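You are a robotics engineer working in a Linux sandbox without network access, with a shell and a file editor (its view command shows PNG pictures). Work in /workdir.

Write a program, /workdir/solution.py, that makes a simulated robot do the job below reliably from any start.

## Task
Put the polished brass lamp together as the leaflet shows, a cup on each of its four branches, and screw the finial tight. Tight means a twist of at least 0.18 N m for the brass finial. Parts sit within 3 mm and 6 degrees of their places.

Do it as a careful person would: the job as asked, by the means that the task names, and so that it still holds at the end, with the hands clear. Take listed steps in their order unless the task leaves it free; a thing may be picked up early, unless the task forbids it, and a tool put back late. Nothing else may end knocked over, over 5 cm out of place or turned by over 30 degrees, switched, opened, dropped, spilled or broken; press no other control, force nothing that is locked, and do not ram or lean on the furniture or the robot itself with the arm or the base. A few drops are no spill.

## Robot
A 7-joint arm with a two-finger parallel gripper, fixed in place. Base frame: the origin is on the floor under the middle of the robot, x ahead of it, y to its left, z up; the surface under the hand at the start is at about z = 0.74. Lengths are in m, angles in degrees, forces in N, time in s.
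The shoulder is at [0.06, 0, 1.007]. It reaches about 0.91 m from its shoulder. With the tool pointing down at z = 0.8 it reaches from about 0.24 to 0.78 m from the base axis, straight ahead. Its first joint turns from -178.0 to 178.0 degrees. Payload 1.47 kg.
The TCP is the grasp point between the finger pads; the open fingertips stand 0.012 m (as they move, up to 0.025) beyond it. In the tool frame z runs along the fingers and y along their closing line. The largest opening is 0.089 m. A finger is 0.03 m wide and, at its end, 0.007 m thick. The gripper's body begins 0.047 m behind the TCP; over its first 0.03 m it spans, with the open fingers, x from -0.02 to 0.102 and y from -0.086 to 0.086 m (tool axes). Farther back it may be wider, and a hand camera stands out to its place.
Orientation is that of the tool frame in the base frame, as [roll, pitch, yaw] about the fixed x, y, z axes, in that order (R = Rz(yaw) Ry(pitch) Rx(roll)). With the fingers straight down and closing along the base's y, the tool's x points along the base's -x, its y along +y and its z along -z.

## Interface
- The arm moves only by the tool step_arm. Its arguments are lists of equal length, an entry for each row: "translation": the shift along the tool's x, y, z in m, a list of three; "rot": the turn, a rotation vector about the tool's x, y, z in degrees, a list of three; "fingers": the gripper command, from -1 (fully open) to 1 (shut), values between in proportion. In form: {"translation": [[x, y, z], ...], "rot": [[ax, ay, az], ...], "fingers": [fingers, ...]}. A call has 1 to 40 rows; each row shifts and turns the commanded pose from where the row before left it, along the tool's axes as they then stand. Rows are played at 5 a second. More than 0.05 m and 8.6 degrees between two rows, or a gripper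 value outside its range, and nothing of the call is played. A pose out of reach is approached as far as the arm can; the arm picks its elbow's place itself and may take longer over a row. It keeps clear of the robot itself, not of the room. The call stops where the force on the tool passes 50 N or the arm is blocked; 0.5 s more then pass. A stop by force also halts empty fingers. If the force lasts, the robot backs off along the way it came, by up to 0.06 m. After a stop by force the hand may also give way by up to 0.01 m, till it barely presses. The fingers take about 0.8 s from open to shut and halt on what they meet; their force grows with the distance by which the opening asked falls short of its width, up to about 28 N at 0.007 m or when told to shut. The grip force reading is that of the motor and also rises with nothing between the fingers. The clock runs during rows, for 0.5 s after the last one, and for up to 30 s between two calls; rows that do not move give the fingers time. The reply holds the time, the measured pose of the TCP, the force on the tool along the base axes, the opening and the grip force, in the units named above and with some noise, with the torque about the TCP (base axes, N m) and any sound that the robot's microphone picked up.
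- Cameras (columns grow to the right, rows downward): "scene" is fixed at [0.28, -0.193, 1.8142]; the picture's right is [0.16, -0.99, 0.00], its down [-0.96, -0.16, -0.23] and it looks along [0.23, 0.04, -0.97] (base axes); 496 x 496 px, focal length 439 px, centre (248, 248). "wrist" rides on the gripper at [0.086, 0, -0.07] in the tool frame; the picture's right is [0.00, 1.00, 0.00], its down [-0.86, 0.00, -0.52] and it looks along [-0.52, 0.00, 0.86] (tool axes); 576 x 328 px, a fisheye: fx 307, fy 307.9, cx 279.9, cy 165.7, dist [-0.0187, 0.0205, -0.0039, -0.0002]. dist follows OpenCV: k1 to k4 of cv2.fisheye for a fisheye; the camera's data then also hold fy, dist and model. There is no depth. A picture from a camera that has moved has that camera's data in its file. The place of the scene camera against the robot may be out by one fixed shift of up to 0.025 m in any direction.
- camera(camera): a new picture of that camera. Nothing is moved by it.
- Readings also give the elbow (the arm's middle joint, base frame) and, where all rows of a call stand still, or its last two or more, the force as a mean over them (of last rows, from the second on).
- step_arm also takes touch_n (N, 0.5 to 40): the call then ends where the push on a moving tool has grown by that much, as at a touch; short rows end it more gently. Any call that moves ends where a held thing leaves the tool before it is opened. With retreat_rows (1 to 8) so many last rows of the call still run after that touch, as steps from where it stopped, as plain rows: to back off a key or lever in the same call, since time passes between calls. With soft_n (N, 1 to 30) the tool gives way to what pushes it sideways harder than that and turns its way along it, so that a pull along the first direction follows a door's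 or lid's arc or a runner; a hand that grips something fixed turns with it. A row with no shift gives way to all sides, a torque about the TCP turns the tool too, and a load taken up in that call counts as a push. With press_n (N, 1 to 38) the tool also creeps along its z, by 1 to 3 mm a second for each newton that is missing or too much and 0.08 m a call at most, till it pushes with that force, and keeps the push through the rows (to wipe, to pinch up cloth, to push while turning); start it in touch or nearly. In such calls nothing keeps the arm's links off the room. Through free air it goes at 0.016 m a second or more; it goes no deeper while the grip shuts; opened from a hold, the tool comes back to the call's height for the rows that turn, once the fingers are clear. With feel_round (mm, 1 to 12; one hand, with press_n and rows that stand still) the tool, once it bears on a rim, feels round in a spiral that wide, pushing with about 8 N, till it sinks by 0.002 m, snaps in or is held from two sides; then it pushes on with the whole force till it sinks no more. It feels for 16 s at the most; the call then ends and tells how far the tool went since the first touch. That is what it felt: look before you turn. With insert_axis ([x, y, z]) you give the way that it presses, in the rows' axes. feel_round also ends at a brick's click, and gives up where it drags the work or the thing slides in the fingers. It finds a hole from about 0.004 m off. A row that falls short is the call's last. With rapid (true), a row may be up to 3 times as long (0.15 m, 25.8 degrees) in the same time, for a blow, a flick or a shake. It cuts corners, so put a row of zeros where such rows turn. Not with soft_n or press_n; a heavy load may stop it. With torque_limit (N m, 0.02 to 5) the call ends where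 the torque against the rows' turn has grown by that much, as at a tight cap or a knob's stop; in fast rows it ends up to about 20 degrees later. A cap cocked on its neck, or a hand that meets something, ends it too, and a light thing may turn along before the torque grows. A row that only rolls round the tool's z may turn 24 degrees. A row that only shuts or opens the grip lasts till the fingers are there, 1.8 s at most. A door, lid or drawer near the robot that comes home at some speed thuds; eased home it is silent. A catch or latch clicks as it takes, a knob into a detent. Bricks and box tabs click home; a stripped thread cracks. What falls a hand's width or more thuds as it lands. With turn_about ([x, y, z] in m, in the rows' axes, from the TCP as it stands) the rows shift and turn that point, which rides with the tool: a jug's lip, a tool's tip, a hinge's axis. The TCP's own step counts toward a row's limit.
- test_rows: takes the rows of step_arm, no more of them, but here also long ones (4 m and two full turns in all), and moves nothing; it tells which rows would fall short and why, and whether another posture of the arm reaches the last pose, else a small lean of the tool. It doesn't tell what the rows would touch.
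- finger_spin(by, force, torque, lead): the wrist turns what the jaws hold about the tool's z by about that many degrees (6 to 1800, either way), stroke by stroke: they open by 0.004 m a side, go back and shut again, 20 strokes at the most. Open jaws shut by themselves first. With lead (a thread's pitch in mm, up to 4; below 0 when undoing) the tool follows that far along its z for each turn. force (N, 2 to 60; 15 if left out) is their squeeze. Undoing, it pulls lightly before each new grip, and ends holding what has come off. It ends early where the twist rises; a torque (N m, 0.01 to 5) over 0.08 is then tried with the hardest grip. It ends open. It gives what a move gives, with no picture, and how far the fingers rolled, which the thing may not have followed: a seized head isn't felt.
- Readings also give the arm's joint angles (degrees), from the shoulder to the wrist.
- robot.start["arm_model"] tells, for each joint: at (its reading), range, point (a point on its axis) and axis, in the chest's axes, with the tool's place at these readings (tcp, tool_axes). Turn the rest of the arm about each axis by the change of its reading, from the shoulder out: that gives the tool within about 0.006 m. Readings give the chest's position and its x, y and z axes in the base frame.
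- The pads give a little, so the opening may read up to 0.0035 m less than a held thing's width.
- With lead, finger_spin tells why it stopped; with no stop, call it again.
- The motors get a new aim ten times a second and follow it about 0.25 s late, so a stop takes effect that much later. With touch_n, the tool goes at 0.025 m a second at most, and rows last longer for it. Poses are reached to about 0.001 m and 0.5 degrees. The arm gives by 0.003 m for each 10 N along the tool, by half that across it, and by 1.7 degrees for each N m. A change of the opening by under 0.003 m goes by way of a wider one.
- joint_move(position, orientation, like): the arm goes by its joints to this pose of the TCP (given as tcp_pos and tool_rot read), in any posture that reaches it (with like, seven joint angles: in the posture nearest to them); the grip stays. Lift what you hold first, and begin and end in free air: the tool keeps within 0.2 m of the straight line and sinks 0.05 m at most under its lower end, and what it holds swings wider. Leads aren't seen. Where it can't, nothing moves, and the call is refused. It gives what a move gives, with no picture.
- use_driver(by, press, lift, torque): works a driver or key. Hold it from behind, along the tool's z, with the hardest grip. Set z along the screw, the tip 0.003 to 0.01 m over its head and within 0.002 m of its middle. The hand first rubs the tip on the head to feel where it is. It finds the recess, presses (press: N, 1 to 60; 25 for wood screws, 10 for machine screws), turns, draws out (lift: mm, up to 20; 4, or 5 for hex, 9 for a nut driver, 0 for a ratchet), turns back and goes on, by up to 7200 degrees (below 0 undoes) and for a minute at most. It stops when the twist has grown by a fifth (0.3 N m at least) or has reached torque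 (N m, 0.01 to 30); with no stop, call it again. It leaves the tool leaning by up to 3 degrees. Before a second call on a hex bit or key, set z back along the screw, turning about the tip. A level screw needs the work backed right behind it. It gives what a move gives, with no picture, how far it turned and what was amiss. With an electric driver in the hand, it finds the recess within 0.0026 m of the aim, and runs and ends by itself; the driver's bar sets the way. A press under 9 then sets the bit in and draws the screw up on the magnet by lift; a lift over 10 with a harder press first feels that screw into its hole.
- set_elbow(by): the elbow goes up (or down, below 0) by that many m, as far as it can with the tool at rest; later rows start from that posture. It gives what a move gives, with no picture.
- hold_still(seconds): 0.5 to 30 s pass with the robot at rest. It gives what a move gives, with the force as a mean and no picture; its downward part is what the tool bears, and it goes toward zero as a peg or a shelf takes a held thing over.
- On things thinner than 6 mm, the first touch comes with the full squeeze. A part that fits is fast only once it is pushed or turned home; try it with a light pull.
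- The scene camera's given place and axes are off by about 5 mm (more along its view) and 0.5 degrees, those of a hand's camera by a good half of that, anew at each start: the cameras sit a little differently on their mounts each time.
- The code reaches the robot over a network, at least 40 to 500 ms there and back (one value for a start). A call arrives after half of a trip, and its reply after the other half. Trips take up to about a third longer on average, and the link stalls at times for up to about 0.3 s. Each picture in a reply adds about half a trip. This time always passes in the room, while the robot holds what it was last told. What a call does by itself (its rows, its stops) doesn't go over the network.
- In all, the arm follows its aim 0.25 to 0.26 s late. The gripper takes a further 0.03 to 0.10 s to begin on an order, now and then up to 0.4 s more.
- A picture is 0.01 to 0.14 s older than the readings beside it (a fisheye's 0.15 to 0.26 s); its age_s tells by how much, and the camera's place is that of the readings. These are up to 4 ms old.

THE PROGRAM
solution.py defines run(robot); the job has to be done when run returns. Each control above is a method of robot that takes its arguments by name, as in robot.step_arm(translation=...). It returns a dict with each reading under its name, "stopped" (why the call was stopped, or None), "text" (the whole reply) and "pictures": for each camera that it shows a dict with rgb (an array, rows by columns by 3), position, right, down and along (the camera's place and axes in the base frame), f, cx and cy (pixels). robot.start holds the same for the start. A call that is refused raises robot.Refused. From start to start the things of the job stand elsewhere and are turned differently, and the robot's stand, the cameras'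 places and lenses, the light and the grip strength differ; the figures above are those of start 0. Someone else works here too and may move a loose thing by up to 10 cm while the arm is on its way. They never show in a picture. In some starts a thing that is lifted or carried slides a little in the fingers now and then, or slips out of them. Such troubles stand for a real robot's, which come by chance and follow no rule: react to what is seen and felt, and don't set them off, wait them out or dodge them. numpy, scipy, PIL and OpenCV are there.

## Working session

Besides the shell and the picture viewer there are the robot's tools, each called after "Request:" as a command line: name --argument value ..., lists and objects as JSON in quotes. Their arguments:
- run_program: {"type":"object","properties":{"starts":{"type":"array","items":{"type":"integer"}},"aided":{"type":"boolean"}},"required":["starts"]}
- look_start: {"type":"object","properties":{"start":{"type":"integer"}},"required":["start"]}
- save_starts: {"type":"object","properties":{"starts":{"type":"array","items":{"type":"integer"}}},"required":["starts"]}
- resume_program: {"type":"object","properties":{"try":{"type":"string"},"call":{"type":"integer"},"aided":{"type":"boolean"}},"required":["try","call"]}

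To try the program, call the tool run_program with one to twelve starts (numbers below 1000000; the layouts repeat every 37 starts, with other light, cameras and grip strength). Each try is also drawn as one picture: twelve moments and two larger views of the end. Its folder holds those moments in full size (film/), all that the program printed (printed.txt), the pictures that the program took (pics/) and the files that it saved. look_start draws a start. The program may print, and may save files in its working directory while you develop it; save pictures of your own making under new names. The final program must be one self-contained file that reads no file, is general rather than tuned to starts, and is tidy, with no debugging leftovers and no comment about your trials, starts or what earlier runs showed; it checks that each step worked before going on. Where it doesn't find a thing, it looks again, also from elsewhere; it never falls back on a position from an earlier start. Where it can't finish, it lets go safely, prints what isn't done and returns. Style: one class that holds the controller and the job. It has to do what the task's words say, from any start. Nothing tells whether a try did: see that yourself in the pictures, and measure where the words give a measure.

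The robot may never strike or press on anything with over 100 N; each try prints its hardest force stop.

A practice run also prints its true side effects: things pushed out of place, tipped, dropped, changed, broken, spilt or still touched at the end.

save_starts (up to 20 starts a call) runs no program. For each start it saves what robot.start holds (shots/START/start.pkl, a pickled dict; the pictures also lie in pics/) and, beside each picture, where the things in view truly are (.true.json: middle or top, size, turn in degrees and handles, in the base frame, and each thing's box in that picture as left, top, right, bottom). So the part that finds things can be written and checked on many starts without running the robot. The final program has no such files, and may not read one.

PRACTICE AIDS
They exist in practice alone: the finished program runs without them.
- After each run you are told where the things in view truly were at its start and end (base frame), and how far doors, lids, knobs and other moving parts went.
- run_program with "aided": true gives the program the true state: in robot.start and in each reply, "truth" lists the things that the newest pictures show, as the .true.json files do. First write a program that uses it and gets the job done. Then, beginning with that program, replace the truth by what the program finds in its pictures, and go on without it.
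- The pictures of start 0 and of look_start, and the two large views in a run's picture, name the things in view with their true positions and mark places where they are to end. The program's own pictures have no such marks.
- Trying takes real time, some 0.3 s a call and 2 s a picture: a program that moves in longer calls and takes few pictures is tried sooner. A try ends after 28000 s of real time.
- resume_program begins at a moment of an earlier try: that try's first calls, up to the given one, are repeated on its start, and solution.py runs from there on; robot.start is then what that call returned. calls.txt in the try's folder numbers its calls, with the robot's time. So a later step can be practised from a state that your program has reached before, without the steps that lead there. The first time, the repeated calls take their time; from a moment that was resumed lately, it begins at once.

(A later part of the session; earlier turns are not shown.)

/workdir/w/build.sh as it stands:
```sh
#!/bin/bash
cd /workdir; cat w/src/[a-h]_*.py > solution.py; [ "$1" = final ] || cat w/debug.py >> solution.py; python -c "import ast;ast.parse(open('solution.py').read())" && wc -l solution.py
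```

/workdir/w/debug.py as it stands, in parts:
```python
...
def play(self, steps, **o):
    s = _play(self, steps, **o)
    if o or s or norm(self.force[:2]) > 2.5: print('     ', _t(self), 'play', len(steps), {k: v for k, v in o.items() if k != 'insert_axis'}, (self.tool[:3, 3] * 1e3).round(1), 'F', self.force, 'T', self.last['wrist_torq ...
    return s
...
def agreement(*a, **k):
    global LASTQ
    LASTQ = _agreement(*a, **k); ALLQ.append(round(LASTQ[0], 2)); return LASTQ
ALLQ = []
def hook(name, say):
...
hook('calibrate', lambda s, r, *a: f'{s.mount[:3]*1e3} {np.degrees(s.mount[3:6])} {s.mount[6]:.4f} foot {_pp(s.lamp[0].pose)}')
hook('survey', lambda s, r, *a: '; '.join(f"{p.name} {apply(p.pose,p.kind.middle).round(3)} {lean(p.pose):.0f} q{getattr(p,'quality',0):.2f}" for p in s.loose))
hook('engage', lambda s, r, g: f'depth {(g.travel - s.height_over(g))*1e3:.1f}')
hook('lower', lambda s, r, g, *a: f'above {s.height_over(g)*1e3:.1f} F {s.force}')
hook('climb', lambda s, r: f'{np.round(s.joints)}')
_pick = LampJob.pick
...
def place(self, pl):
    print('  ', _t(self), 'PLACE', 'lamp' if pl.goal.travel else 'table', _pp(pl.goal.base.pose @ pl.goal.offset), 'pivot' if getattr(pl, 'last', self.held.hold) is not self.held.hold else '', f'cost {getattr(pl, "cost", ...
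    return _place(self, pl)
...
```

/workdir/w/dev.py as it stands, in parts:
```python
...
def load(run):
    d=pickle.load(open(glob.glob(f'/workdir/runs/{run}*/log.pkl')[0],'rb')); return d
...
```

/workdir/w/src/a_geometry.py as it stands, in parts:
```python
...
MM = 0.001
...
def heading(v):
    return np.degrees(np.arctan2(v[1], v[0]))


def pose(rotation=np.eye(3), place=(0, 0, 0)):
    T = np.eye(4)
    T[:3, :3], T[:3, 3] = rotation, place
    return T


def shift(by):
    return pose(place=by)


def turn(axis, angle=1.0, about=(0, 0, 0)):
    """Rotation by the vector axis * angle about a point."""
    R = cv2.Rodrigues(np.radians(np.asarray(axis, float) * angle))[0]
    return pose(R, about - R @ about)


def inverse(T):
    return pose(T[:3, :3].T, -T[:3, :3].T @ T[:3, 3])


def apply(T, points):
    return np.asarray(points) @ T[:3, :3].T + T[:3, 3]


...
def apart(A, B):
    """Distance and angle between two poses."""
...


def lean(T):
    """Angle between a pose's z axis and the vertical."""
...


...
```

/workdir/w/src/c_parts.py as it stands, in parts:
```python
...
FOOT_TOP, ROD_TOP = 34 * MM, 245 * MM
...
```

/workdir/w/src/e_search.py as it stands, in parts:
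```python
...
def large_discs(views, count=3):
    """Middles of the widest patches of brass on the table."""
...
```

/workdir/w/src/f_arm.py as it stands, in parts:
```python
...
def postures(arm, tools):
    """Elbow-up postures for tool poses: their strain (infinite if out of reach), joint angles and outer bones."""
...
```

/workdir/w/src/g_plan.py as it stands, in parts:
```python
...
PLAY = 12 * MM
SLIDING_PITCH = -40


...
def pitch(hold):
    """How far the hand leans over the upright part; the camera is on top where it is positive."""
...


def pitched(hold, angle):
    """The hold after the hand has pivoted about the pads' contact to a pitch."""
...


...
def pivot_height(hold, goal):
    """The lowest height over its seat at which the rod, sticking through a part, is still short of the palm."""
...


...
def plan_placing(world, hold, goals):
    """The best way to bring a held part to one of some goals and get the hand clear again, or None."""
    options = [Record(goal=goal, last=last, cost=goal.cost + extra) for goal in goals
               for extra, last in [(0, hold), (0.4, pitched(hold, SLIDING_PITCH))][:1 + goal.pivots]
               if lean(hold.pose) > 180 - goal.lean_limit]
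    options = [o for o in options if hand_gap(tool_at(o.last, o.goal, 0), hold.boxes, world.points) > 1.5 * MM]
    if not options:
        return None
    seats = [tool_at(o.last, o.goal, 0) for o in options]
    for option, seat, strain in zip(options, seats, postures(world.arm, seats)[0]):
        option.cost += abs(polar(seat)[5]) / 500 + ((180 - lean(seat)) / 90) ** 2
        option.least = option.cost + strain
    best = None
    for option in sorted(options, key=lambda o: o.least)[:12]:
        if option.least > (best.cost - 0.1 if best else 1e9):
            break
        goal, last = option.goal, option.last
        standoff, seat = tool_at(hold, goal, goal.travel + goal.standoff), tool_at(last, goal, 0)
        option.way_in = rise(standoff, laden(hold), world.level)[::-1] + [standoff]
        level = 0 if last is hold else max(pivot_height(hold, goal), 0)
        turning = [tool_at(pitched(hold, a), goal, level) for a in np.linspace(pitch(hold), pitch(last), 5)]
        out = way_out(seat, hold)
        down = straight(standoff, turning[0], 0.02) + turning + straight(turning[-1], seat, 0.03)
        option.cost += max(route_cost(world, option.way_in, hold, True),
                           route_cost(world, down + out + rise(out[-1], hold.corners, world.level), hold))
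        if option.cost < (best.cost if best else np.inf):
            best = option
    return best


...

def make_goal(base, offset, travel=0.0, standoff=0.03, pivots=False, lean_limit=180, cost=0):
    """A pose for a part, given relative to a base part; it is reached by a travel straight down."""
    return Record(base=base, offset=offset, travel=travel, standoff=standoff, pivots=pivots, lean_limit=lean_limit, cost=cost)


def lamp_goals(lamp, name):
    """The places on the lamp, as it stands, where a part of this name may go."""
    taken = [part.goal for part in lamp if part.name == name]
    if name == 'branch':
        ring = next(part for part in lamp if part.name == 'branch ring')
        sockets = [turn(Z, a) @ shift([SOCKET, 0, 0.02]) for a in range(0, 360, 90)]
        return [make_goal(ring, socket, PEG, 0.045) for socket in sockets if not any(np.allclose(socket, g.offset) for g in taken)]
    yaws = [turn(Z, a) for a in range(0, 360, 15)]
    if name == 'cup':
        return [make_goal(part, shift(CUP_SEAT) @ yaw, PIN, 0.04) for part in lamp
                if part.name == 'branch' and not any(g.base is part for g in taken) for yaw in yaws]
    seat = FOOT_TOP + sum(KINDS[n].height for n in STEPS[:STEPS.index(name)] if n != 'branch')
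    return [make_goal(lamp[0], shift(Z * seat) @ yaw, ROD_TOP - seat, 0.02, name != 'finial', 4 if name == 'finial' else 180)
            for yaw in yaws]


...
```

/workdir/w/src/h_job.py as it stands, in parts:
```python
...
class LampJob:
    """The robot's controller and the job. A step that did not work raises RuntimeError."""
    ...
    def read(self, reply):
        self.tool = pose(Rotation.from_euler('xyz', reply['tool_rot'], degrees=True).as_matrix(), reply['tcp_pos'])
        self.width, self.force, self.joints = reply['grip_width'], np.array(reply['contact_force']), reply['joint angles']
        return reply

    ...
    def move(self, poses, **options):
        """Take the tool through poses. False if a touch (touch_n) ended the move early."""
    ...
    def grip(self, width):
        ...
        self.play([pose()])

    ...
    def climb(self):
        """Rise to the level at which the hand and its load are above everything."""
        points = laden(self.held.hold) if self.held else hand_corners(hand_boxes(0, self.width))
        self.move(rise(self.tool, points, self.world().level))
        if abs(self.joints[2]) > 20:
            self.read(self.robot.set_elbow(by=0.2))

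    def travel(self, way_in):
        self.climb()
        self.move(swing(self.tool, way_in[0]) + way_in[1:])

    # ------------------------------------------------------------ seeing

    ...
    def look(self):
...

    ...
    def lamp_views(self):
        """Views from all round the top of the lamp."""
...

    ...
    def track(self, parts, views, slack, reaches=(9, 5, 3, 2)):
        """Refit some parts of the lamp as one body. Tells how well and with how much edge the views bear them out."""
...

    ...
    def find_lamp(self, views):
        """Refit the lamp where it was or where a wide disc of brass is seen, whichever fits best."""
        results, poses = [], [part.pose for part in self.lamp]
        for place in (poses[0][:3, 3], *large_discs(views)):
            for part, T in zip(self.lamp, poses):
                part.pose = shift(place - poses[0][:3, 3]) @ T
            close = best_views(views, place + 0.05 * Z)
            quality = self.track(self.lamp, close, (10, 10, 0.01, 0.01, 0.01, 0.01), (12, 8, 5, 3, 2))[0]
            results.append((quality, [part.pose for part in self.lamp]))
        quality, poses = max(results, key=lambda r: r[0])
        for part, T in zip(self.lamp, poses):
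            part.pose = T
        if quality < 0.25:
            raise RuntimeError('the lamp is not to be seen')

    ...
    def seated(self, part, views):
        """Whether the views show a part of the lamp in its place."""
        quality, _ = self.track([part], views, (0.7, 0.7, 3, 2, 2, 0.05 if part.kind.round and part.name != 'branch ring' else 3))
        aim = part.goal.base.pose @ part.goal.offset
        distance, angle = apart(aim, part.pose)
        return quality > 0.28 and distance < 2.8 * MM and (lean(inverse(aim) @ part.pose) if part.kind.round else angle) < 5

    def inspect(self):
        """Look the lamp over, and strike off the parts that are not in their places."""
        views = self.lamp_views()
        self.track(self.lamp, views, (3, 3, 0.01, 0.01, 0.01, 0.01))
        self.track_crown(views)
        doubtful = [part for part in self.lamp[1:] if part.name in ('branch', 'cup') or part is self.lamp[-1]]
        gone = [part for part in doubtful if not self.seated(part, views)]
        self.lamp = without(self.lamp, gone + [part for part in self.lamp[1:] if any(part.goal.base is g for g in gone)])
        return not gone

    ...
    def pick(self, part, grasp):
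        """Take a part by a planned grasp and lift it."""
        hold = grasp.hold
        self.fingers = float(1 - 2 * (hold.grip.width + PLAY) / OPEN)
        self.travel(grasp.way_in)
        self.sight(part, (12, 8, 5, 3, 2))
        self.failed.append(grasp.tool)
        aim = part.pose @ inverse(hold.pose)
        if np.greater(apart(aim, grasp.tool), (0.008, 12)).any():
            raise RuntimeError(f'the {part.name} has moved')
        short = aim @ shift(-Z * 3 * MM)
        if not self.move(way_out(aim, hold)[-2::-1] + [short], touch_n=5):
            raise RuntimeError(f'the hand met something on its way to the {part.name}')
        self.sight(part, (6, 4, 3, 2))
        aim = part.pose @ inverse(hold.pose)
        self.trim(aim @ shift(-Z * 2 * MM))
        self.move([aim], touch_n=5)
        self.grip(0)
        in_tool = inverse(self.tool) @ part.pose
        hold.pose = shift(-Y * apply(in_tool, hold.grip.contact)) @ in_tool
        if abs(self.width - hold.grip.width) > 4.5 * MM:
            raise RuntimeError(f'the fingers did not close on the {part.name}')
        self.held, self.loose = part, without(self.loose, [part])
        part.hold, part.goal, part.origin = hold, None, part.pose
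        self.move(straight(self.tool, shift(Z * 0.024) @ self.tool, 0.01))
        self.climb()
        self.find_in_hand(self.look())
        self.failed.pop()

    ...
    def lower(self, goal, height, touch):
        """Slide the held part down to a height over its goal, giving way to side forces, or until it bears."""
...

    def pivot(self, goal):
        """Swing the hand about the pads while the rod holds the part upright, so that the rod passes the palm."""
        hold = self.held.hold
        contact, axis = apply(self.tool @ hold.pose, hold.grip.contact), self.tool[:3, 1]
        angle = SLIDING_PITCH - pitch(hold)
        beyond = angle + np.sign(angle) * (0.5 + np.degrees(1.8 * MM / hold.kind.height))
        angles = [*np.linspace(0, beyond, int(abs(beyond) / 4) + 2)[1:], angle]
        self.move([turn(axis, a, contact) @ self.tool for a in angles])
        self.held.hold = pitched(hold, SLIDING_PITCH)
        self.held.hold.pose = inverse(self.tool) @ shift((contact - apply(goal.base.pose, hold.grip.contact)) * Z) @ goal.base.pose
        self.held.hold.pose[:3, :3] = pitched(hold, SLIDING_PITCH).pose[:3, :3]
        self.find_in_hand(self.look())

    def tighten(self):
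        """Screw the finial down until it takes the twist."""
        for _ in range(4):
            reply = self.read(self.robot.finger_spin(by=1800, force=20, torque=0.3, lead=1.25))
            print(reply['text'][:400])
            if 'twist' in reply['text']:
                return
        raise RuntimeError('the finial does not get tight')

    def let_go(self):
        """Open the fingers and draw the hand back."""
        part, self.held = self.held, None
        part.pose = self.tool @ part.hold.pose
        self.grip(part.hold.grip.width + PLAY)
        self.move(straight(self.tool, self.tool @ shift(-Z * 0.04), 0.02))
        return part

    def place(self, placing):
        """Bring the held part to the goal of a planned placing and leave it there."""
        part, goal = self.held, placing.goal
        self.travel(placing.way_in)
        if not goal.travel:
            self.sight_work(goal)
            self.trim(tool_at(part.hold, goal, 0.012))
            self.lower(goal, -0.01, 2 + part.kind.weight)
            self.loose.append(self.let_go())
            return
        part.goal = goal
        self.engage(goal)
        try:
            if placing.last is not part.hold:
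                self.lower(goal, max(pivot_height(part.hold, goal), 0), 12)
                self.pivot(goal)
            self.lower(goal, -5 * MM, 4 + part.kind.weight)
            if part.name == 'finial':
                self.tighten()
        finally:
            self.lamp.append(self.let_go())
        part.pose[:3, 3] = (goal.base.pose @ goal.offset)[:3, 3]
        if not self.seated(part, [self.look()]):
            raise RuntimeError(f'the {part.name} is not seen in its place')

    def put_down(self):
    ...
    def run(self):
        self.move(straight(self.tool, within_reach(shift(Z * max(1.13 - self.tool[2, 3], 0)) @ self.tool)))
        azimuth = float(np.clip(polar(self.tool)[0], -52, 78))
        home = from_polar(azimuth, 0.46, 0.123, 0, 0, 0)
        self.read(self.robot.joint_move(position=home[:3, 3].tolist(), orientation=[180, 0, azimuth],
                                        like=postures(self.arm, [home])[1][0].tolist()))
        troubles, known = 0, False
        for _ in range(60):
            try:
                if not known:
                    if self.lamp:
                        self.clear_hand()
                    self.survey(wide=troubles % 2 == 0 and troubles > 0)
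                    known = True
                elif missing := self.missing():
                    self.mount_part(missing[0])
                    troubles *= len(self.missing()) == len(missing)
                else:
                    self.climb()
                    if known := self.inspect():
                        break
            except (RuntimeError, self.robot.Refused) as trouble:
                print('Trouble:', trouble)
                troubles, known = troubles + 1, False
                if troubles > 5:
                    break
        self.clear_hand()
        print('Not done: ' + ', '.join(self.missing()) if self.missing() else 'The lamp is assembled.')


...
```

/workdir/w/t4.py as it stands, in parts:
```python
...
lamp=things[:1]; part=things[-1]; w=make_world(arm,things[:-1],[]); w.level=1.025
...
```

```bash
cd /workdir; python - <<'E'
import re
def sub(f,a,b):
    s=open(f).read(); assert s.count(a)==1,(f,a,s.count(a)); open(f,'w').write(s.replace(a,b))
h='w/src/h_job.py'; g='w/src/g_plan.py'
sub(g,"SLIDING_PITCH = -40\n","SLIDING_PITCHES = (-42, -49)\n")
sub(g,"""    options = [Record(goal=goal, last=last, cost=goal.cost + extra) for goal in goals
               for extra, last in [(0, hold), (0.4, pitched(hold, SLIDING_PITCH))][:1 + goal.pivots]
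               if lean(hold.pose) > 180 - goal.lean_limit]
""","""    options = [Record(goal=goal, pitch=angle, last=pitched(hold, angle) if angle else hold, cost=goal.cost + 0.4 * bool(angle))
               for goal in goals for angle in (None, *goal.pitches) if lean(hold.pose) > 180 - goal.lean_limit]
""")
sub(g,"level = 0 if last is hold else max(pivot_height(hold, goal), 0)","level = max(pivot_height(hold, goal), 0) if option.pitch else 0")
sub(g,"""def make_goal(base, offset, travel=0.0, standoff=0.03, pivots=False, lean_limit=180, cost=0):""","""def make_goal(base, offset, travel=0.0, standoff=0.03, pitches=(), lean_limit=180, cost=0):""")
sub(g,"pivots=pivots","pitches=pitches")
sub(g,"""    return [make_goal(lamp[0], shift(Z * seat) @ yaw, ROD_TOP - seat, 0.02, name != 'finial', 4 if name == 'finial' else 180)
            for yaw in yaws]
""","""    limits = {'lean_limit': 4} if name == 'finial' else {'pitches': SLIDING_PITCHES}
    return [make_goal(lamp[0], shift(Z * seat) @ yaw, ROD_TOP - seat, 0.02, **limits) for yaw in yaws]
""")
s=open(h).read()
a=s.index("    def pivot(self, goal):"); b=s.index("    def tighten(self):")
s=s[:a]+'''    def pivot(self, last):
        """Swing the hand about the pads to a pitch while the rod holds the part upright, so that the rod passes the palm."""
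        hold = self.held.hold
        contact, axis = apply(self.tool @ hold.pose, hold.grip.contact), self.tool[:3, 1]
        angle = last - pitch(hold)
        beyond = angle + np.sign(angle) * (0.5 + np.degrees(1.8 * MM / hold.kind.height))
        angles = [*np.linspace(0, beyond, int(abs(beyond) / 4) + 2)[1:], angle]
        self.move([turn(axis, a, contact) @ self.tool for a in angles])
        self.held.hold = pitched(hold, last)

'''+s[b:]
open(h,'w').write(s)
sub(h,"""            if placing.last is not part.hold:
                self.lower(goal, max(pivot_height(part.hold, goal), 0), 12)
                self.pivot(goal)
            self.lower(goal, -5 * MM, 4 + part.kind.weight)
""","""            if placing.pitch:
                self.lower(goal, max(pivot_height(part.hold, goal), 0), 12)
                self.pivot(placing.pitch)
            self.lower(goal, -7 * MM, 4 + part.kind.weight)
""")
sub(h,"""            self.lamp.append(self.let_go())
        part.pose[:3, 3] = (goal.base.pose @ goal.offset)[:3, 3]
        if not self.seated(part, [self.look()]):
            raise RuntimeError(f'the {part.name} is not seen in its place')
""","""            self.lamp.append(self.let_go())
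        if not self.seated(part, [self.look()]) and not self.inspect():
            raise RuntimeError(f'the {part.name} is not seen in its place')
""")
sub(h,"""        quality, _ = self.track([part], views, (0.7, 0.7, 3, 2, 2, 0.05 if part.kind.round and part.name != 'branch ring' else 3))
        aim = part.goal.base.pose @ part.goal.offset
        distance, angle = apart(aim, part.pose)
        return quality > 0.28 and distance < 2.8 * MM and (lean(inverse(aim) @ part.pose) if part.kind.round else angle) < 5
""","""        aim = part.goal.base.pose @ part.goal.offset
        if part.kind.round:
            aim = aim @ turn(Z, heading((inverse(aim) @ part.pose)[:, 0]))
        part.pose = aim
        quality, _ = self.track([part], views, (0.7, 0.7, 3, 2, 2, 3 if 'branch' in part.name else 0.05))
        part.seen = quality > 0.28 and np.less(apart(aim, part.pose), (2.8 * MM, 12 if part.name == 'branch ring' else 5)).all()
        if part.kind.round or not part.seen:
            part.pose = aim @ turn(Z, heading((inverse(aim) @ part.pose)[:, 0]))
        return part.seen
""")
sub(h,"""        views = self.lamp_views()
        self.track(self.lamp, views, (3, 3, 0.01, 0.01, 0.01, 0.01))
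""","""        self.climb()
        views = self.lamp_views()
        self.track(self.lamp, views, (3, 3, 0.01, 0.01, 0.01, 0.01))
""")
sub(h,"if part.name in ('branch', 'cup') or part is self.lamp[-1]]","if part.name in ('branch', 'cup') or not part.seen]")
sub(h,"""        part.pose = self.tool @ part.hold.pose
        self.grip(part.hold.grip.width + PLAY)
""","""        part.pose = self.tool @ part.hold.pose
        if part.goal:
            part.pose[:3, 3] = (part.goal.base.pose @ part.goal.offset)[:3, 3]
        self.grip(part.hold.grip.width + PLAY)
""")
sub(h,"part.hold, part.goal, part.origin = hold, None, part.pose","part.hold, part.goal, part.seen, part.origin = hold, None, False, part.pose")
sub(h,"""                    self.climb()
                    if known := self.inspect():""","""                    if known := self.inspect():""")
sub(h,"""        if abs(self.joints[2]) > 20:
            self.read(self.robot.set_elbow(by=0.2))
""","""        sag = postures(self.arm, [self.tool])[2][0, 0, 2] - self.elbow[2]
        if sag > 0.025:
            self.read(self.robot.set_elbow(by=sag))
""")
sub(h,"self.width, self.force, self.joints = reply['grip_width'], np.array(reply['contact_force']), reply['joint angles']","self.width, self.force, self.elbow = reply['grip_width'], np.array(reply['contact_force']), reply['elbow']")
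sub(h,"""        for place in (poses[0][:3, 3], *large_discs(views)):""","""        for place in [poses[0][:3, 3]] * bool(self.mount.any()) + list(large_discs(views)):""")
d='w/debug.py'
sub(d,"ALLQ.append(round(LASTQ[0], 2))","ALLQ.append(int(100 * LASTQ[0]))")
sub(d,"hook('climb', lambda s, r: f'{np.round(s.joints)}')","""hook('pivot', lambda s, r, a: f'w {s.width} F {s.force}')
_climb = LampJob.climb
def climb(self):
    _climb(self); sag = postures(self.arm, [self.tool])[2][0, 0, 2] - self.elbow[2]
    if sag > 0.015: print('      sag', round(sag, 3), np.round(self.last['joint angles']))
LampJob.climb = climb""")
sub(d,"'pivot' if getattr(pl, 'last', self.held.hold) is not self.held.hold else ''","getattr(pl, 'pitch', '')")
sub(d,"{k: v for k, v in o.items() if k != 'insert_axis'}","' '.join(f'{k}={v:.1f}' for k, v in o.items() if k != 'insert_axis')")
sub(d,"""'; '.join(f"{p.name} {apply(p.pose,p.kind.middle).round(3)} {lean(p.pose):.0f} q{getattr(p,'quality',0):.2f}" for p in s.loose)""","""'; '.join(f"{p.name} {apply(p.pose,p.kind.middle)[0]*1e3:.0f},{apply(p.pose,p.kind.middle)[1]*1e3:.0f} {lean(p.pose):.0f} q{getattr(p,'quality',0)*100:.0f}" for p in s.loose)""")
sub(d,"'\\n' + '.\\n' * 30)","'\\n' + ' ' * 4000 + '.')")
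E
w/build.sh; python w/t4.py 2>&1 | head -1 | cut -c1-300; python - <<'E'
import pickle
print(pickle.load(open('/workdir/shots/19/start.pkl','rb')).keys())
E
```

```text
1421 solution.py
namespace(goal=namespace(base=namespace(name='foot', kind=namespace(mesh=namespace(faces=array([[[-0.    , -0.    ,  0.    ],
dict_keys(['stopped', 'text', 't', 'tcp_pos', 'tool_rot', 'contact_force', 'wrist_torque', 'grip_width', 'finger_force', 'joint angles', 'elbow', 'chest position', 'chest axes', 'pictures', 'arm_model'])
```

Request:
run_program --starts '[19,29,31,5]' --aided true

```text
start 19: the program crashed; ended at 664 s after 340 calls; force stops 0; side effects: lp branch3 is still touched; picture: runs/017_start19/film.png
truly, at the start (base frame, m): lamp foot middle [0.534, 0.005, 0.862], turned -95.0 degrees; vase stem middle [0.375, 0.11, 0.763], turned -76.0 degrees; brass collar middle [0.336, 0.335, 0.748], turned 135.0 degrees; large oil dish middle [0.482, 0.281, 0.753], turned -148.0 degrees; beaded stem middle [0.39, 0.461, 0.759], turned 78.0 degrees; branch ring middle [0.657, 0.257, 0.75], turned -86.0 degrees; slim stem middle [0.504, 0.155, 0.755], turned -110.0 degrees; small oil dish middle [0.348, -0.005, 0.75], turned -122.0 degrees; lamp branch middle [0.667, -0.209, 0.763], turned -74.0 degrees; oil cup middle [0.457, -0.444, 0.754], turned -175.0 degrees; lamp branch middle [0.328, -0.236, 0.763], turned -22.0 degrees; oil cup middle [0.55, -0.421, 0.754], turned -153.0 degrees; lamp branch middle [0.672, -0.313, 0.763], turned 32.0 degrees; oil cup middle [0.354, -0.435, 0.754], turned -179.0 degrees; lamp branch middle [0.663, 0.056, 0.763], turned 62.0 degrees; oil cup middle [0.453, -0.325, 0.754], turned 145.0 degrees
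truly, at the end (base frame, m): lamp foot middle [0.534, 0.005, 0.862], turned -95.0 degrees; large oil dish middle [0.534, 0.004, 0.849], turned -129.0 degrees; branch ring middle [0.534, 0.004, 0.91], turned -52.0 degrees; slim stem middle [0.504, 0.155, 0.755], turned -110.0 degrees; small oil dish middle [0.348, -0.005, 0.75], turned -122.0 degrees; lamp branch middle [0.667, -0.209, 0.763], turned -74.0 degrees; oil cup middle [0.457, -0.444, 0.754], turned -175.0 degrees; lamp branch middle [0.497, 0.053, 0.926], turned 128.0 degrees; oil cup middle [0.55, -0.421, 0.754], turned -153.0 degrees; lamp branch middle [0.672, -0.313, 0.763], turned 32.0 degrees; oil cup middle [0.354, -0.435, 0.754], turned -179.0 degrees; lamp branch middle [0.496, 0.042, 1.118], turned 134.0 degrees; oil cup middle [0.453, -0.325, 0.754], turned 145.0 degrees; brass finial middle [0.292, -0.306, 0.77], turned 139.0 degrees
                                                                                                                                                                                                                                                                                                                                                                                                                                                                                                                                                                                                                                                                                                                                                                                                                                                                                                                                                                                                                                                                                                                                                                                                                                                                                                                                                                                                                                                                            .
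Traceback (most recent call last):
  File "solution.py", line 1418, in run
    try: job.run()
         ~~~~~~~^^
  File "solution.py", line 1338, in run
    self.clear_hand()
    ~~~~~~~~~~~~~~~^^
  File "solution.py", line 1301, in clear_hand
    self.put_down()
    ~~~~~~~~~~~~~^^
  File "solution.py", line 1269, in put_down
    return self.place(placing)
           ~~~~~~~~~~^^^^^^^^^
  File "solution.py", line 1414, in place
    return _place(self, pl)
  File "solution.py", line 1243, in place
    self.travel(placing.way_in)
    ~~~~~~~~~~~^^^^^^^^^^^^^^^^
  File "solution.py", line 978, in travel
    self.move(swing(self.tool, way_in[0]) + way_in[1:])
    ~~~~~~~~~^^^^^^^^^^^^^^^^^^^^^^^^^^^^^^^^^^^^^^^^^^
  File "solution.py", line 948, in move
    raise RuntimeError('the arm fell short of its aim')
RuntimeError: the arm fell short of its aim

start 29: the program crashed; ended at 1078 s after 543 calls; force stops 0; side effects: lp branch3 is still touched; picture: runs/017_start29/film.png
truly, at the start (base frame, m): lamp foot middle [0.591, -0.011, 0.862], turned 17.0 degrees; vase stem middle [0.34, 0.115, 0.763], turned -44.0 degrees; brass collar middle [0.595, 0.34, 0.748], turned 44.0 degrees; large oil dish middle [0.491, 0.189, 0.753], turned -86.0 degrees; beaded stem middle [0.396, 0.397, 0.759], turned -172.0 degrees; branch ring middle [0.381, 0.322, 0.75], turned 46.0 degrees; slim stem middle [0.66, 0.121, 0.755], turned 93.0 degrees; small oil dish middle [0.364, -0.078, 0.75], turned 176.0 degrees; lamp branch middle [0.294, -0.216, 0.763], turned -88.0 degrees; oil cup middle [0.528, -0.505, 0.754], turned -135.0 degrees; lamp branch middle [0.594, -0.29, 0.776], turned 101.0 degrees; oil cup middle [0.405, -0.462, 0.754], turned 151.0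 degrees; lamp branch middle [0.311, -0.466, 0.763], turned -142.0 degrees; oil cup middle [0.378, -0.318, 0.754], turned -71.0 degrees; lamp branch middle [0.464, -0.157, 0.763], turned 177.0 degrees; oil cup middle [0.571, -0.403, 0.754], turned 5.0 degrees
truly, at the end (base frame, m): lamp foot middle [0.591, -0.011, 0.862], turned 17.0 degrees; large oil dish middle [0.591, -0.01, 0.849], turned 157.0 degrees; branch ring middle [0.592, -0.01, 0.91], turned -91.0 degrees; slim stem middle [0.66, 0.121, 0.755], turned 93.0 degrees; small oil dish middle [0.364, -0.078, 0.75], turned 176.0 degrees; lamp branch middle [0.653, -0.011, 0.926], turned -1.0 degrees; oil cup middle [0.528, -0.505, 0.754], turned -135.0 degrees; lamp branch middle [0.594, -0.29, 0.776], turned 101.0 degrees; oil cup middle [0.405, -0.462, 0.754], turned 151.0 degrees; lamp branch middle [0.311, -0.466, 0.763], turned -142.0 degrees; oil cup middle [0.378, -0.318, 0.754], turned -71.0 degrees; lamp branch middle [0.439, 0.201, 0.809], turned 162.0 degrees; oil cup middle [0.571, -0.403, 0.754], turned 5.0 degrees; brass finial middle [0.352, -0.184, 0.77], turned 55.0 degrees; leaflet middle [0.823, 0.049, 0.873], turned -84.0 degrees
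                                                                                                                                                                                                                                                                                                                                                                                                                                                                                                                                                                                                                                                                                                                                                                                                                                                                                                                                                                                                                                                                                                                                                                                                                                               .
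Traceback (most recent call last):
  File "solution.py", line 1418, in run
    try: job.run()
         ~~~~~~~^^
  File "solution.py", line 1338, in run
    self.clear_hand()
    ~~~~~~~~~~~~~~~^^
  File "solution.py", line 1301, in clear_hand
    self.put_down()
    ~~~~~~~~~~~~~^^
  File "solution.py", line 1271, in put_down
    self.place(Record(goal=goal, way_in=rise(tool_at(part.hold, goal, 0.03), laden(part.hold), world.level)[::-1]))
    ~~~~~~~~~~^^^^^^^^^^^^^^^^^^^^^^^^^^^^^^^^^^^^^^^^^^^^^^^^^^^^^^^^^^^^^^^^^^^^^^^^^^^^^^^^^^^^^^^^^^^^^^^^^^^^^
  File "solution.py", line 1414, in place
    return _place(self, pl)
  File "solution.py", line 1245, in place
    self.sight_work(goal)
    ~~~~~~~~~~~~~~~^^^^^^
  File "solution.py", line 1111, in sight_work
    self.find_in_hand(view)
    ~~~~~~~~~~~~~~~~~^^^^^^
  File "solution.py", line 1385, in g
    r = f(self, *a, **k); return r
  File "solution.py", line 1105, in find_in_hand
    raise RuntimeError(f'the {part.name} is not in the fingers as it was')
RuntimeError: the branch is not in the fingers as it was

start 31: the program crashed; ended at 1463 s after 625 calls; force stops 0; side effects: lp branch2 is still touched; picture: runs/017_start31/film.png
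truly, at the start (base frame, m): lamp foot middle [0.552, -0.029, 0.862], turned 160.0 degrees; vase stem middle [0.372, -0.23, 0.763], turned 112.0 degrees; brass collar middle [0.426, 0.403, 0.748], turned 60.0 degrees; large oil dish middle [0.352, 0.142, 0.753], turned 88.0 degrees; beaded stem middle [0.487, 0.115, 0.759], turned 77.0 degrees; branch ring middle [0.596, 0.133, 0.75], turned 16.0 degrees; slim stem middle [0.473, 0.173, 0.755], turned 84.0 degrees; small oil dish middle [0.358, -0.088, 0.75], turned 23.0 degrees; lamp branch middle [0.631, -0.165, 0.763], turned 5.0 degrees; oil cup middle [0.415, -0.382, 0.754], turned 70.0 degrees; lamp branch middle [0.503, -0.264, 0.773], turned 49.0 degrees; oil cup middle [0.315, -0.306, 0.754], turned 104.0 degrees; lamp branch middle [0.476, -0.17, 0.763], turned 9.0 degrees; oil cup middle [0.522, -0.398, 0.754], turned 118.0 degrees; lamp branch middle [0.668, -0.325, 0.763], turned 66.0 degrees; oil cup middle [0.333, -0.405, 0.754], turned -58.0 degrees
truly, at the end (base frame, m): lamp foot middle [0.544, -0.048, 0.862], turned 145.0 degrees; large oil dish middle [0.545, -0.048, 0.849], turned -24.0 degrees; beaded stem middle [0.545, -0.048, 0.881], turned -24.0 degrees; branch ring middle [0.545, -0.048, 0.91], turned -77.0 degrees; slim stem middle [0.473, 0.173, 0.755], turned 84.0 degrees; small oil dish middle [0.358, -0.088, 0.75], turned 23.0 degrees; lamp branch middle [0.631, -0.165, 0.763], turned 5.0 degrees; oil cup middle [0.415, -0.382, 0.754], turned 70.0 degrees; lamp branch middle [0.503, -0.264, 0.773], turned 49.0 degrees; oil cup middle [0.315, -0.306, 0.754], turned 104.0 degrees; lamp branch middle [0.468, 0.233, 1.125], turned 10.0 degrees; oil cup middle [0.522, -0.398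, 0.754], turned 118.0 degrees; lamp branch middle [0.668, -0.325, 0.763], turned 66.0 degrees; oil cup middle [0.333, -0.405, 0.754], turned -58.0 degrees; brass finial middle [0.639, -0.43, 0.77], turned -43.0 degrees
                                                                                                                                                                                                                                                                                                                                                                                                                                                                                                                                                                                                                                                                                                                                                                                                                                                                                                                                                                                                                                                                                                                                                                                                                                                                                                                                                                                                                                                                            .
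Traceback (most recent call last):
  File "solution.py", line 1418, in run
    try: job.run()
         ~~~~~~~^^
  File "solution.py", line 1338, in run
    self.clear_hand()
    ~~~~~~~~~~~~~~~^^
  File "solution.py", line 1301, in clear_hand
    self.put_down()
    ~~~~~~~~~~~~~^^
  File "solution.py", line 1269, in put_down
    return self.place(placing)
           ~~~~~~~~~~^^^^^^^^^
  File "solution.py", line 1414, in place
    return _place(self, pl)
  File "solution.py", line 1243, in place
    self.travel(placing.way_in)
    ~~~~~~~~~~~^^^^^^^^^^^^^^^^
  File "solution.py", line 978, in travel
    self.move(swing(self.tool, way_in[0]) + way_in[1:])
    ~~~~~~~~~^^^^^^^^^^^^^^^^^^^^^^^^^^^^^^^^^^^^^^^^^^
  File "solution.py", line 948, in move
    raise RuntimeError('the arm fell short of its aim')
RuntimeError: the arm fell short of its aim

start 5: the program ran to its end; ended at 1292 s after 592 calls; force stops 0; side effects: none; picture: runs/017_start5/film.png
truly, at the start (base frame, m): lamp foot middle [0.601, -0.017, 0.862], turned 162.0 degrees; vase stem middle [0.31, -0.129, 0.763], turned 9.0 degrees; brass collar middle [0.409, 0.292, 0.748], turned 69.0 degrees; large oil dish middle [0.576, 0.31, 0.753], turned -83.0 degrees; beaded stem middle [0.438, 0.385, 0.759], turned 64.0 degrees; branch ring middle [0.319, 0.18, 0.75], turned 86.0 degrees; slim stem middle [0.32, 0.118, 0.755], turned 168.0 degrees; small oil dish middle [0.362, 0.005, 0.75], turned -91.0 degrees; lamp branch middle [0.334, -0.247, 0.763], turned 141.0 degrees; oil cup middle [0.529, -0.441, 0.754], turned -102.0 degrees; lamp branch middle [0.448, -0.077, 0.763], turned 64.0 degrees; oil cup middle [0.386, -0.166, 0.754], turned -73.0 degrees; lamp branch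 middle [0.649, -0.362, 0.763], turned 0.0 degrees; oil cup middle [0.352, -0.34, 0.754], turned -176.0 degrees; lamp branch middle [0.424, 0.135, 0.763], turned 125.0 degrees; oil cup middle [0.486, -0.317, 0.754], turned 29.0 degrees
truly, at the end (base frame, m): lamp foot middle [0.601, -0.016, 0.862], turned 161.0 degrees; large oil dish middle [0.601, -0.015, 0.849], turned 158.0 degrees; small oil dish middle [0.601, -0.016, 0.96], turned -67.0 degrees; lamp branch middle [0.634, -0.068, 0.926], turned -57.0 degrees; oil cup middle [0.683, 0.036, 0.936], turned -69.0 degrees; lamp branch middle [0.652, 0.017, 0.926], turned 33.0 degrees; oil cup middle [0.518, -0.07, 0.936], turned -56.0 degrees; lamp branch middle [0.568, 0.035, 0.926], turned 123.0 degrees; oil cup middle [0.547, 0.066, 0.936], turned -146.0 degrees; lamp branch middle [0.549, -0.05, 0.926], turned -147.0 degrees; oil cup middle [0.654, -0.099, 0.936], turned 47.0 degrees; brass finial middle [0.601, -0.016, 1.0], turned 175.0 degrees; leaflet middle [0.845, 0.041, 0.873], turned -90.0 degrees; branch stand middle [0.54, -0.2, 0.756], turned -90.0 degrees
                                                                                                                                                                                                                                                                                                                                                                                                                                                                                                                                                                                                                                                                                                                                                                                                                                                                                                                                                                                                                                                                                                                                                                                                                                                                                               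                                                                                                                                                                                                                                                                                                                                                                                                                                                                                                                                                                                                                                                                                                                                                                                                                                                                                                                                                                                                                                                                                                                                                                                                                                                                                                   .
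```

```bash
cd /workdir; sed -i "s/'\\\\n' + ' ' \* 4000 + '.')/'\\\\n' + '.\\\\n' * 30)/" w/debug.py; tail -2 w/debug.py; f=runs/017_start5/printed.txt; grep -n "PICK\|Trouble\|Not done\|assembled\|seated\|engage\|sag\|heard" $f | cut -c1-170
```

```text
        pickle.dump(dict(log=LOG, mount=job.mount, grey=job.grey), open('log.pkl', 'wb'))
        print('time', job.t, 'cpu', round(time.process_time()), '\n' + '.\n' * 30)
6:==   57.4 PICK vase stem [ 311.  -128.9  740. ] ln0.0 hd-0 grip 42 pitch -10 cost 1.36 [-27.21   0.28  -0.24   0.49   9.99  -2.79]
18:    126.5 #20 engage depth 7.6 
32:    146.7 #21 seated vase stem True off [0. 0. 0.] 
33:==  146.7 PICK collar [408.9 291.6 740. ] ln0.0 hd0 grip 56 pitch -0 cost 0.87 [39.89  0.45 -0.24 -0.   -0.    5.11]
34:      sag 0.018 [-59.  35.  59.  69.  12.  96.  86.]
39:Trouble: the fingers did not close on the collar
46:==  232.6 PICK collar [409.  290.9 740. ] ln0.0 hd0 grip 56 pitch -0 cost 0.91 [ 39.81   0.45  -0.24  -0.     0.   -24.81]
59:    310.2 #44 engage depth 67.7 
71:    326.8 #45 seated collar True off [0. 0. 0.] 
72:==  326.8 PICK large dish [576.1 310.1 740. ] ln0.0 hd0 grip 26 pitch 0 cost 1.43 [31.    0.6  -0.23 -0.01  0.   -1.  ]
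73:      sag 0.015 [-59.  32.  55.  71.  16.  95.  83.]
85:    377.7 #50 engage depth 4.3 
100:    398.4 #51 seated large dish True off [0. 0. 0.] 
101:==  398.4 PICK beaded stem [437.7 383.9 740. ] ln0.0 hd-0 grip 32 pitch 0 cost 0.81 [45.47  0.54 -0.23 -0.    0.   -0.47]
113:    441.3 #56 engage depth 6.6 
124:    457.3 #57 seated beaded stem True off [0. 0. 0.] 
125:==  457.3 PICK branch ring [319.2 179.5 740. ] ln0.0 hd-4 grip 57 pitch 0 cost 1.11 [34.7   0.32 -0.24  0.    0.   10.3 ]
137:    498.1 #62 engage depth 5.9 
147:    511.2 #63 seated branch ring True off [0. 0. 0.] 
148:==  511.2 PICK branch [ 428.9 -115.6  757.4] ln4.1 hd64 grip 7 pitch 4 cost 0.31 [-13.48   0.39  -0.22   0.26   1.13  77.02]
163:    553.5 #68 engage depth 17.7 
167:    557.4 #69 seated branch True off [1.1 0.  0.9] 
168:==  557.4 PICK branch [446.9  98.6 757. ] ln3.8 hd124 grip 7 pitch -3 cost 0.28 [ 18.08   0.39  -0.22  -0.49   1.77 -74.59]
182:    598.4 #74 engage depth 7.2 
186:    603.1 #75 seated branch True off [0.1 0.3 0.5] 
187:==  603.1 PICK branch [ 366.8 -274.6  758.1] ln4.3 hd141 grip 7 pitch -4 cost 0.20 [-41.99   0.38  -0.22  -0.14  -0.01   2.58]
202:    654.5 #80 engage depth 18.5 
206:    658.4 #81 seated branch True off [-0.7 -0.2  0.3] 
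207:==  658.4 PICK branch [ 607.2 -362.6  758.8] ln5.0 hd-0 grip 7 pitch 5 cost 0.46 [-32.21   0.68  -0.22  -0.94  -0.59  31.89]
221:    702.3 #86 engage depth 7.1 
225:    707.1 #87 seated branch True off [-0.5  1.   1.6] 
226:==  707.1 PICK slim stem [320.1 117.9 740. ] ln0.0 hd0 grip 24 pitch 0 cost 0.59 [24.38  0.29 -0.22  0.    0.    5.62]
238:    743.9 #92 engage depth 7.1 
244:    751.6 #93 seated slim stem True off [0. 0. 0.] 
245:==  751.6 PICK small dish [363.    5.1 740. ] ln0.0 hd0 grip 26 pitch 0 cost 0.17 [ 0.96  0.3  -0.23  0.   -0.   -0.96]
249:Trouble: the small dish is not where it was seen
257:    830.4 #111 seated branch True off [ 0.4 -0.   0.8] 
259:    830.4 #111 seated branch True off [-0.8 -0.1  0.4] 
261:    830.4 #111 seated branch True off [ 0.3 -0.4  0.3] 
263:    830.4 #111 seated branch True off [-0.3  0.7 -0.4] 
265:==  830.4 PICK small dish [314.8 -54.1 740. ] ln0.0 hd-0 grip 26 pitch 0 cost 0.18 [-11.99   0.26  -0.23   0.    -0.    -3.01]
270:      sag 0.015 [-48. -45.  21. 125.  15.  98. -16.]
278:    879.4 #116 engage depth 7.0 
283:    885.4 #117 seated small dish True off [0. 0. 0.] 
284:==  885.4 PICK finial [ 418.  -386.6  740. ] ln0.0 hd-0 grip 32 pitch 0 cost 0.02 [-47.2    0.53  -0.23   0.     0.     2.2 ]
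296:    923.1 #122 engage depth 7.5 
337:   1089.0 #123 seated finial True off [0. 0. 0.] 
338:== 1089.0 PICK cup [ 387.1 -166.7  740. ] ln0.0 hd0 grip 46 pitch 0 cost 0.13 [-27.     0.37  -0.23   0.    -0.    -3.  ]
354:   1126.0 #128 engage depth 7.3 
358:   1130.4 #129 seated cup True off [0. 0. 0.] 
359:== 1130.4 PICK cup [ 352.2 -341.3  740. ] ln0.0 hd0 grip 46 pitch 0 cost 0.11 [-49.44   0.45  -0.23  -0.    -0.     4.44]
375:   1169.9 #134 engage depth 6.7 
379:   1174.3 #135 seated cup True off [0. 0. 0.] 
380:== 1174.3 PICK cup [ 486.  -318.1  740. ] ln0.0 hd-0 grip 46 pitch 0 cost 0.25 [-36.75   0.53  -0.23   0.     0.     6.75]
396:   1213.5 #140 engage depth 7.5 
400:   1217.7 #141 seated cup True off [0. 0. 0.] 
401:== 1217.7 PICK cup [ 529.1 -442.1  740. ] ln0.0 hd0 grip 46 pitch -0 cost 0.43 [-43.3    0.64  -0.23  -0.     0.    -1.7 ]
417:   1258.7 #146 engage depth 6.6 
421:   1262.9 #147 seated cup True off [0. 0. 0.] 
425:   1282.0 #151 seated branch True off [0.6 0.1 0.5] 
427:   1282.0 #151 seated branch True off [-0.6  0.2 -0.6] 
429:   1282.0 #151 seated branch True off [ 0.2 -0.6  0.6] 
431:   1282.0 #151 seated branch True off [ 0.3  0.9 -0.4] 
433:   1282.0 #151 seated cup True off [0. 0. 0.] 
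435:   1282.0 #151 seated cup True off [0. 0. 0.] 
437:   1282.0 #151 seated cup True off [0. 0. 0.] 
439:   1282.0 #151 seated cup True off [0. 0. 0.] 
440:The lamp is assembled.
```

View /workdir/runs/017_start5/film.png

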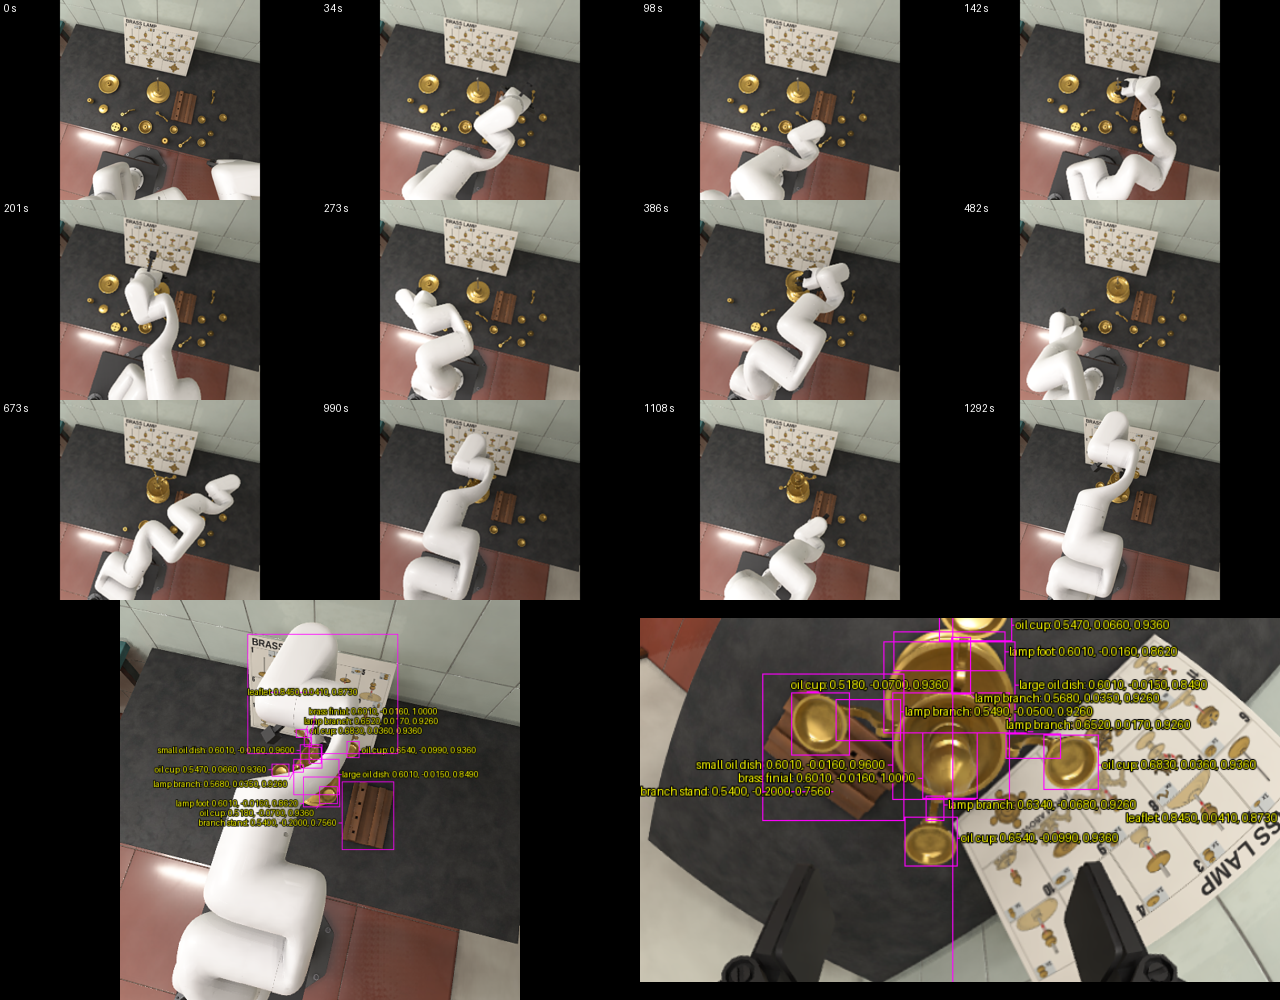

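```bash
cd /workdir; ls -l --time-style=full-iso runs/016_start19/{solution.py,printed.txt} runs/017_*/{solution.py,printed.txt} | awk '{print $7,$9}'; tail -33 runs/017_start5/printed.txt | head -2;  f=runs/017_start5/printed.txt; sed -n 284,337p $f | cut -c1-420
```

```text
20:29:18.811088615 runs/016_start19/printed.txt
20:13:38.918042624 runs/016_start19/solution.py
21:18:25.435190168 runs/017_start19/printed.txt
20:56:16.372054290 runs/017_start19/solution.py
21:26:55.659207753 runs/017_start29/printed.txt
20:56:15.992904755 runs/017_start29/solution.py
21:42:38.707240254 runs/017_start31/printed.txt
20:56:16.404242545 runs/017_start31/solution.py
21:36:31.635227603 runs/017_start5/printed.txt
20:56:16.524720123 runs/017_start5/solution.py
   1249.0 #145 track branch ring+7 [601.3 -17.5 900. ] ln0.0 hd33 q0.51 len2192 | true branch ring d[ 0.3 -0.5  0. ] tilt 0 
   1249.0 #145 track branch+0 [617.2  -7.3 920.8] ln3.3 hd33 q0.49 len472 | true lamp branch d[ 0.4 -1.   0.5] tilt 3 
==  885.4 PICK finial [ 418.  -386.6  740. ] ln0.0 hd-0 grip 32 pitch 0 cost 0.02 [-47.2    0.53  -0.23   0.     0.     2.2 ]
    894.1 #118 sight finial [ 417.7 -386.3  740. ] ln0.0 hd-0 q[37] | true oil cup d[ 65.7 -46.3  16. ] tilt 0 
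       897.5 play 3 touch_n=5.0 [ 417.  -386.5  784.4] F [ 0.  -0.6 -0.4] T [0.0, -0.01, 0.03] w 0.044 
    897.5 #119 sight finial [ 417.2 -385.9  740. ] ln0.0 hd0 q[41] | true oil cup d[ 65.2 -45.9  16. ] tilt 0 
       901.2 play 1 touch_n=5.0 [ 417.3 -385.6  781.5] F [ 0.9 -0.9  0.2] T [-0.04, 0.02, -0.03] w 0.044 
    906.6 #120 find_in_hand [0.6 0.6 8.6] pitch -0.3 roll -0.1 w0.0325 q[46, 26, 18, 46, 23, 23, 45, 12, 12] | true oil cup d[ 65.3 -46.2 365.3] tilt 0 
    906.6 PLACE lamp [601.1 -16.5 970. ] ln0.0 hd45 None cost 0.00 [-1.68  0.54  0.04  0.11  0.33  1.49]
    913.5 #121 find_in_hand [-0.1  1.3 10.4] pitch -0.7 roll 0.0 w0.0325 q[40, 24, 16, 28, 22, 23, 36, 22, 12] | true small oil dish d[-1.8 -0.5 73.8] tilt 0 
    913.5 #121 track foot+11 [600.9 -16.5 740. ] ln0.0 hd0 q0.53 len2913 | true lamp foot d[-0.1 -0.4  0.5] tilt 0 
    916.5 #122 find_in_hand [-0.   0.7 10.4] pitch -0.8 roll -0.2 w0.0325 q[39, 24, 18, 26, 24, 24, 24, 14, 17] | true small oil dish d[ 0.1  0.2 58.2] tilt 0 
    916.5 #122 track foot+11 [601.3 -16.4 740. ] ln0.0 hd0 q0.53 len2918 | true lamp foot d[ 0.3 -0.4  0.5] tilt 0 
       923.1 play 4 touch_n=3.0 [ 600.7  -16.4 1018.9] F [-2.5 -0.9 -1. ] T [0.01, 0.05, -0.02] w 0.0325 row 4: the force on the tool changed 
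    923.1 #122 engage depth 7.5 
       924.5 play 6 touch_n=6.2 [ 600.7  -16.4 1018.8] F [-3.   0.2 -1.7] T [-0.06, 0.0, 0.0] w 0.0325 row 3: the force on the tool changed 
       925.8 play 6 touch_n=6.2 [ 600.7  -16.4 1018.8] F [-4.2 -0.4  0.7] T [-0.03, 0.05, -0.03] w 0.0325 row 3: the force on the tool changed 
    925.8 #122 lower above 7.3 F [-4.2 -0.4  0.7] 
t: 989.5
tcp_pos: [0.6007, -0.0161, 1.0148]
tool_rot: [-179.7, -0.5, -150.4]
contact_force: [-0.9, 0.1, 0.6]
mean force: [0.13, -0.28, -0.05]
wrist_torque: [-0.02, -0.01, -0.03]
grip_width: 0.0489
finger_force: 0.1
joint angles: [2.4, 12.8, -4.4, 93.2, 0.5, 74.4, 148.4]
elbow: [0.1772, 0.0016, 1.2794]
chest position: [-0.0001, 0.0002, 1.0069]
chest axes: [[1.0, 0.0, 0.0], [0.0, 1.0, 0.0], [0.0, 0.
t: 1051.9
tcp_pos: [0.6006, -0.0161, 1.0121]
tool_rot: [-179.4, -0.6, -161.1]
contact_force: [-0.6, 0.9, -0.4]
mean force: [0.08, 0.01, 0.05]
wrist_torque: [0.0, -0.02, -0.02]
grip_width: 0.048
finger_force: 0.1
joint angles: [9.8, 13.0, -12.7, 93.5, 2.1, 74.1, 157.9]
elbow: [0.1752, 0.0102, 1.2814]
chest position: [-0.0001, 0.0002, 1.0069]
chest axes: [[1.0, 0.0, 0.0], [0.0, 1.0, 0.0], [0.0, 0.0,
t: 1086.4
tcp_pos: [0.6007, -0.016, 1.0114]
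tool_rot: [179.3, 0.6, 10.5]
contact_force: [0.4, -0.2, 0.0]
mean force: [0.05, -0.33, 0.18]
wrist_torque: [-0.02, 0.0, 0.0]
grip_width: 0.048
finger_force: 0.1
joint angles: [-2.5, 12.9, 1.3, 93.5, -1.2, 74.1, -11.3]
elbow: [0.1747, -0.0029, 1.2814]
chest position: [-0.0001, 0.0002, 1.0069]
chest axes: [[1.0, 0.0, 0.0], [0.0, 1.0, 0.0], [0.0, 0.0, 1.0]]
   1089.0 #123 track finial+0 [601.5 -16.6 970.5] ln0.9 hd56 q0.40 len338 | true small oil dish d[ 0.  -0.8 40.5] tilt 0 
   1089.0 #123 seated finial True off [0. 0. 0.] 
```

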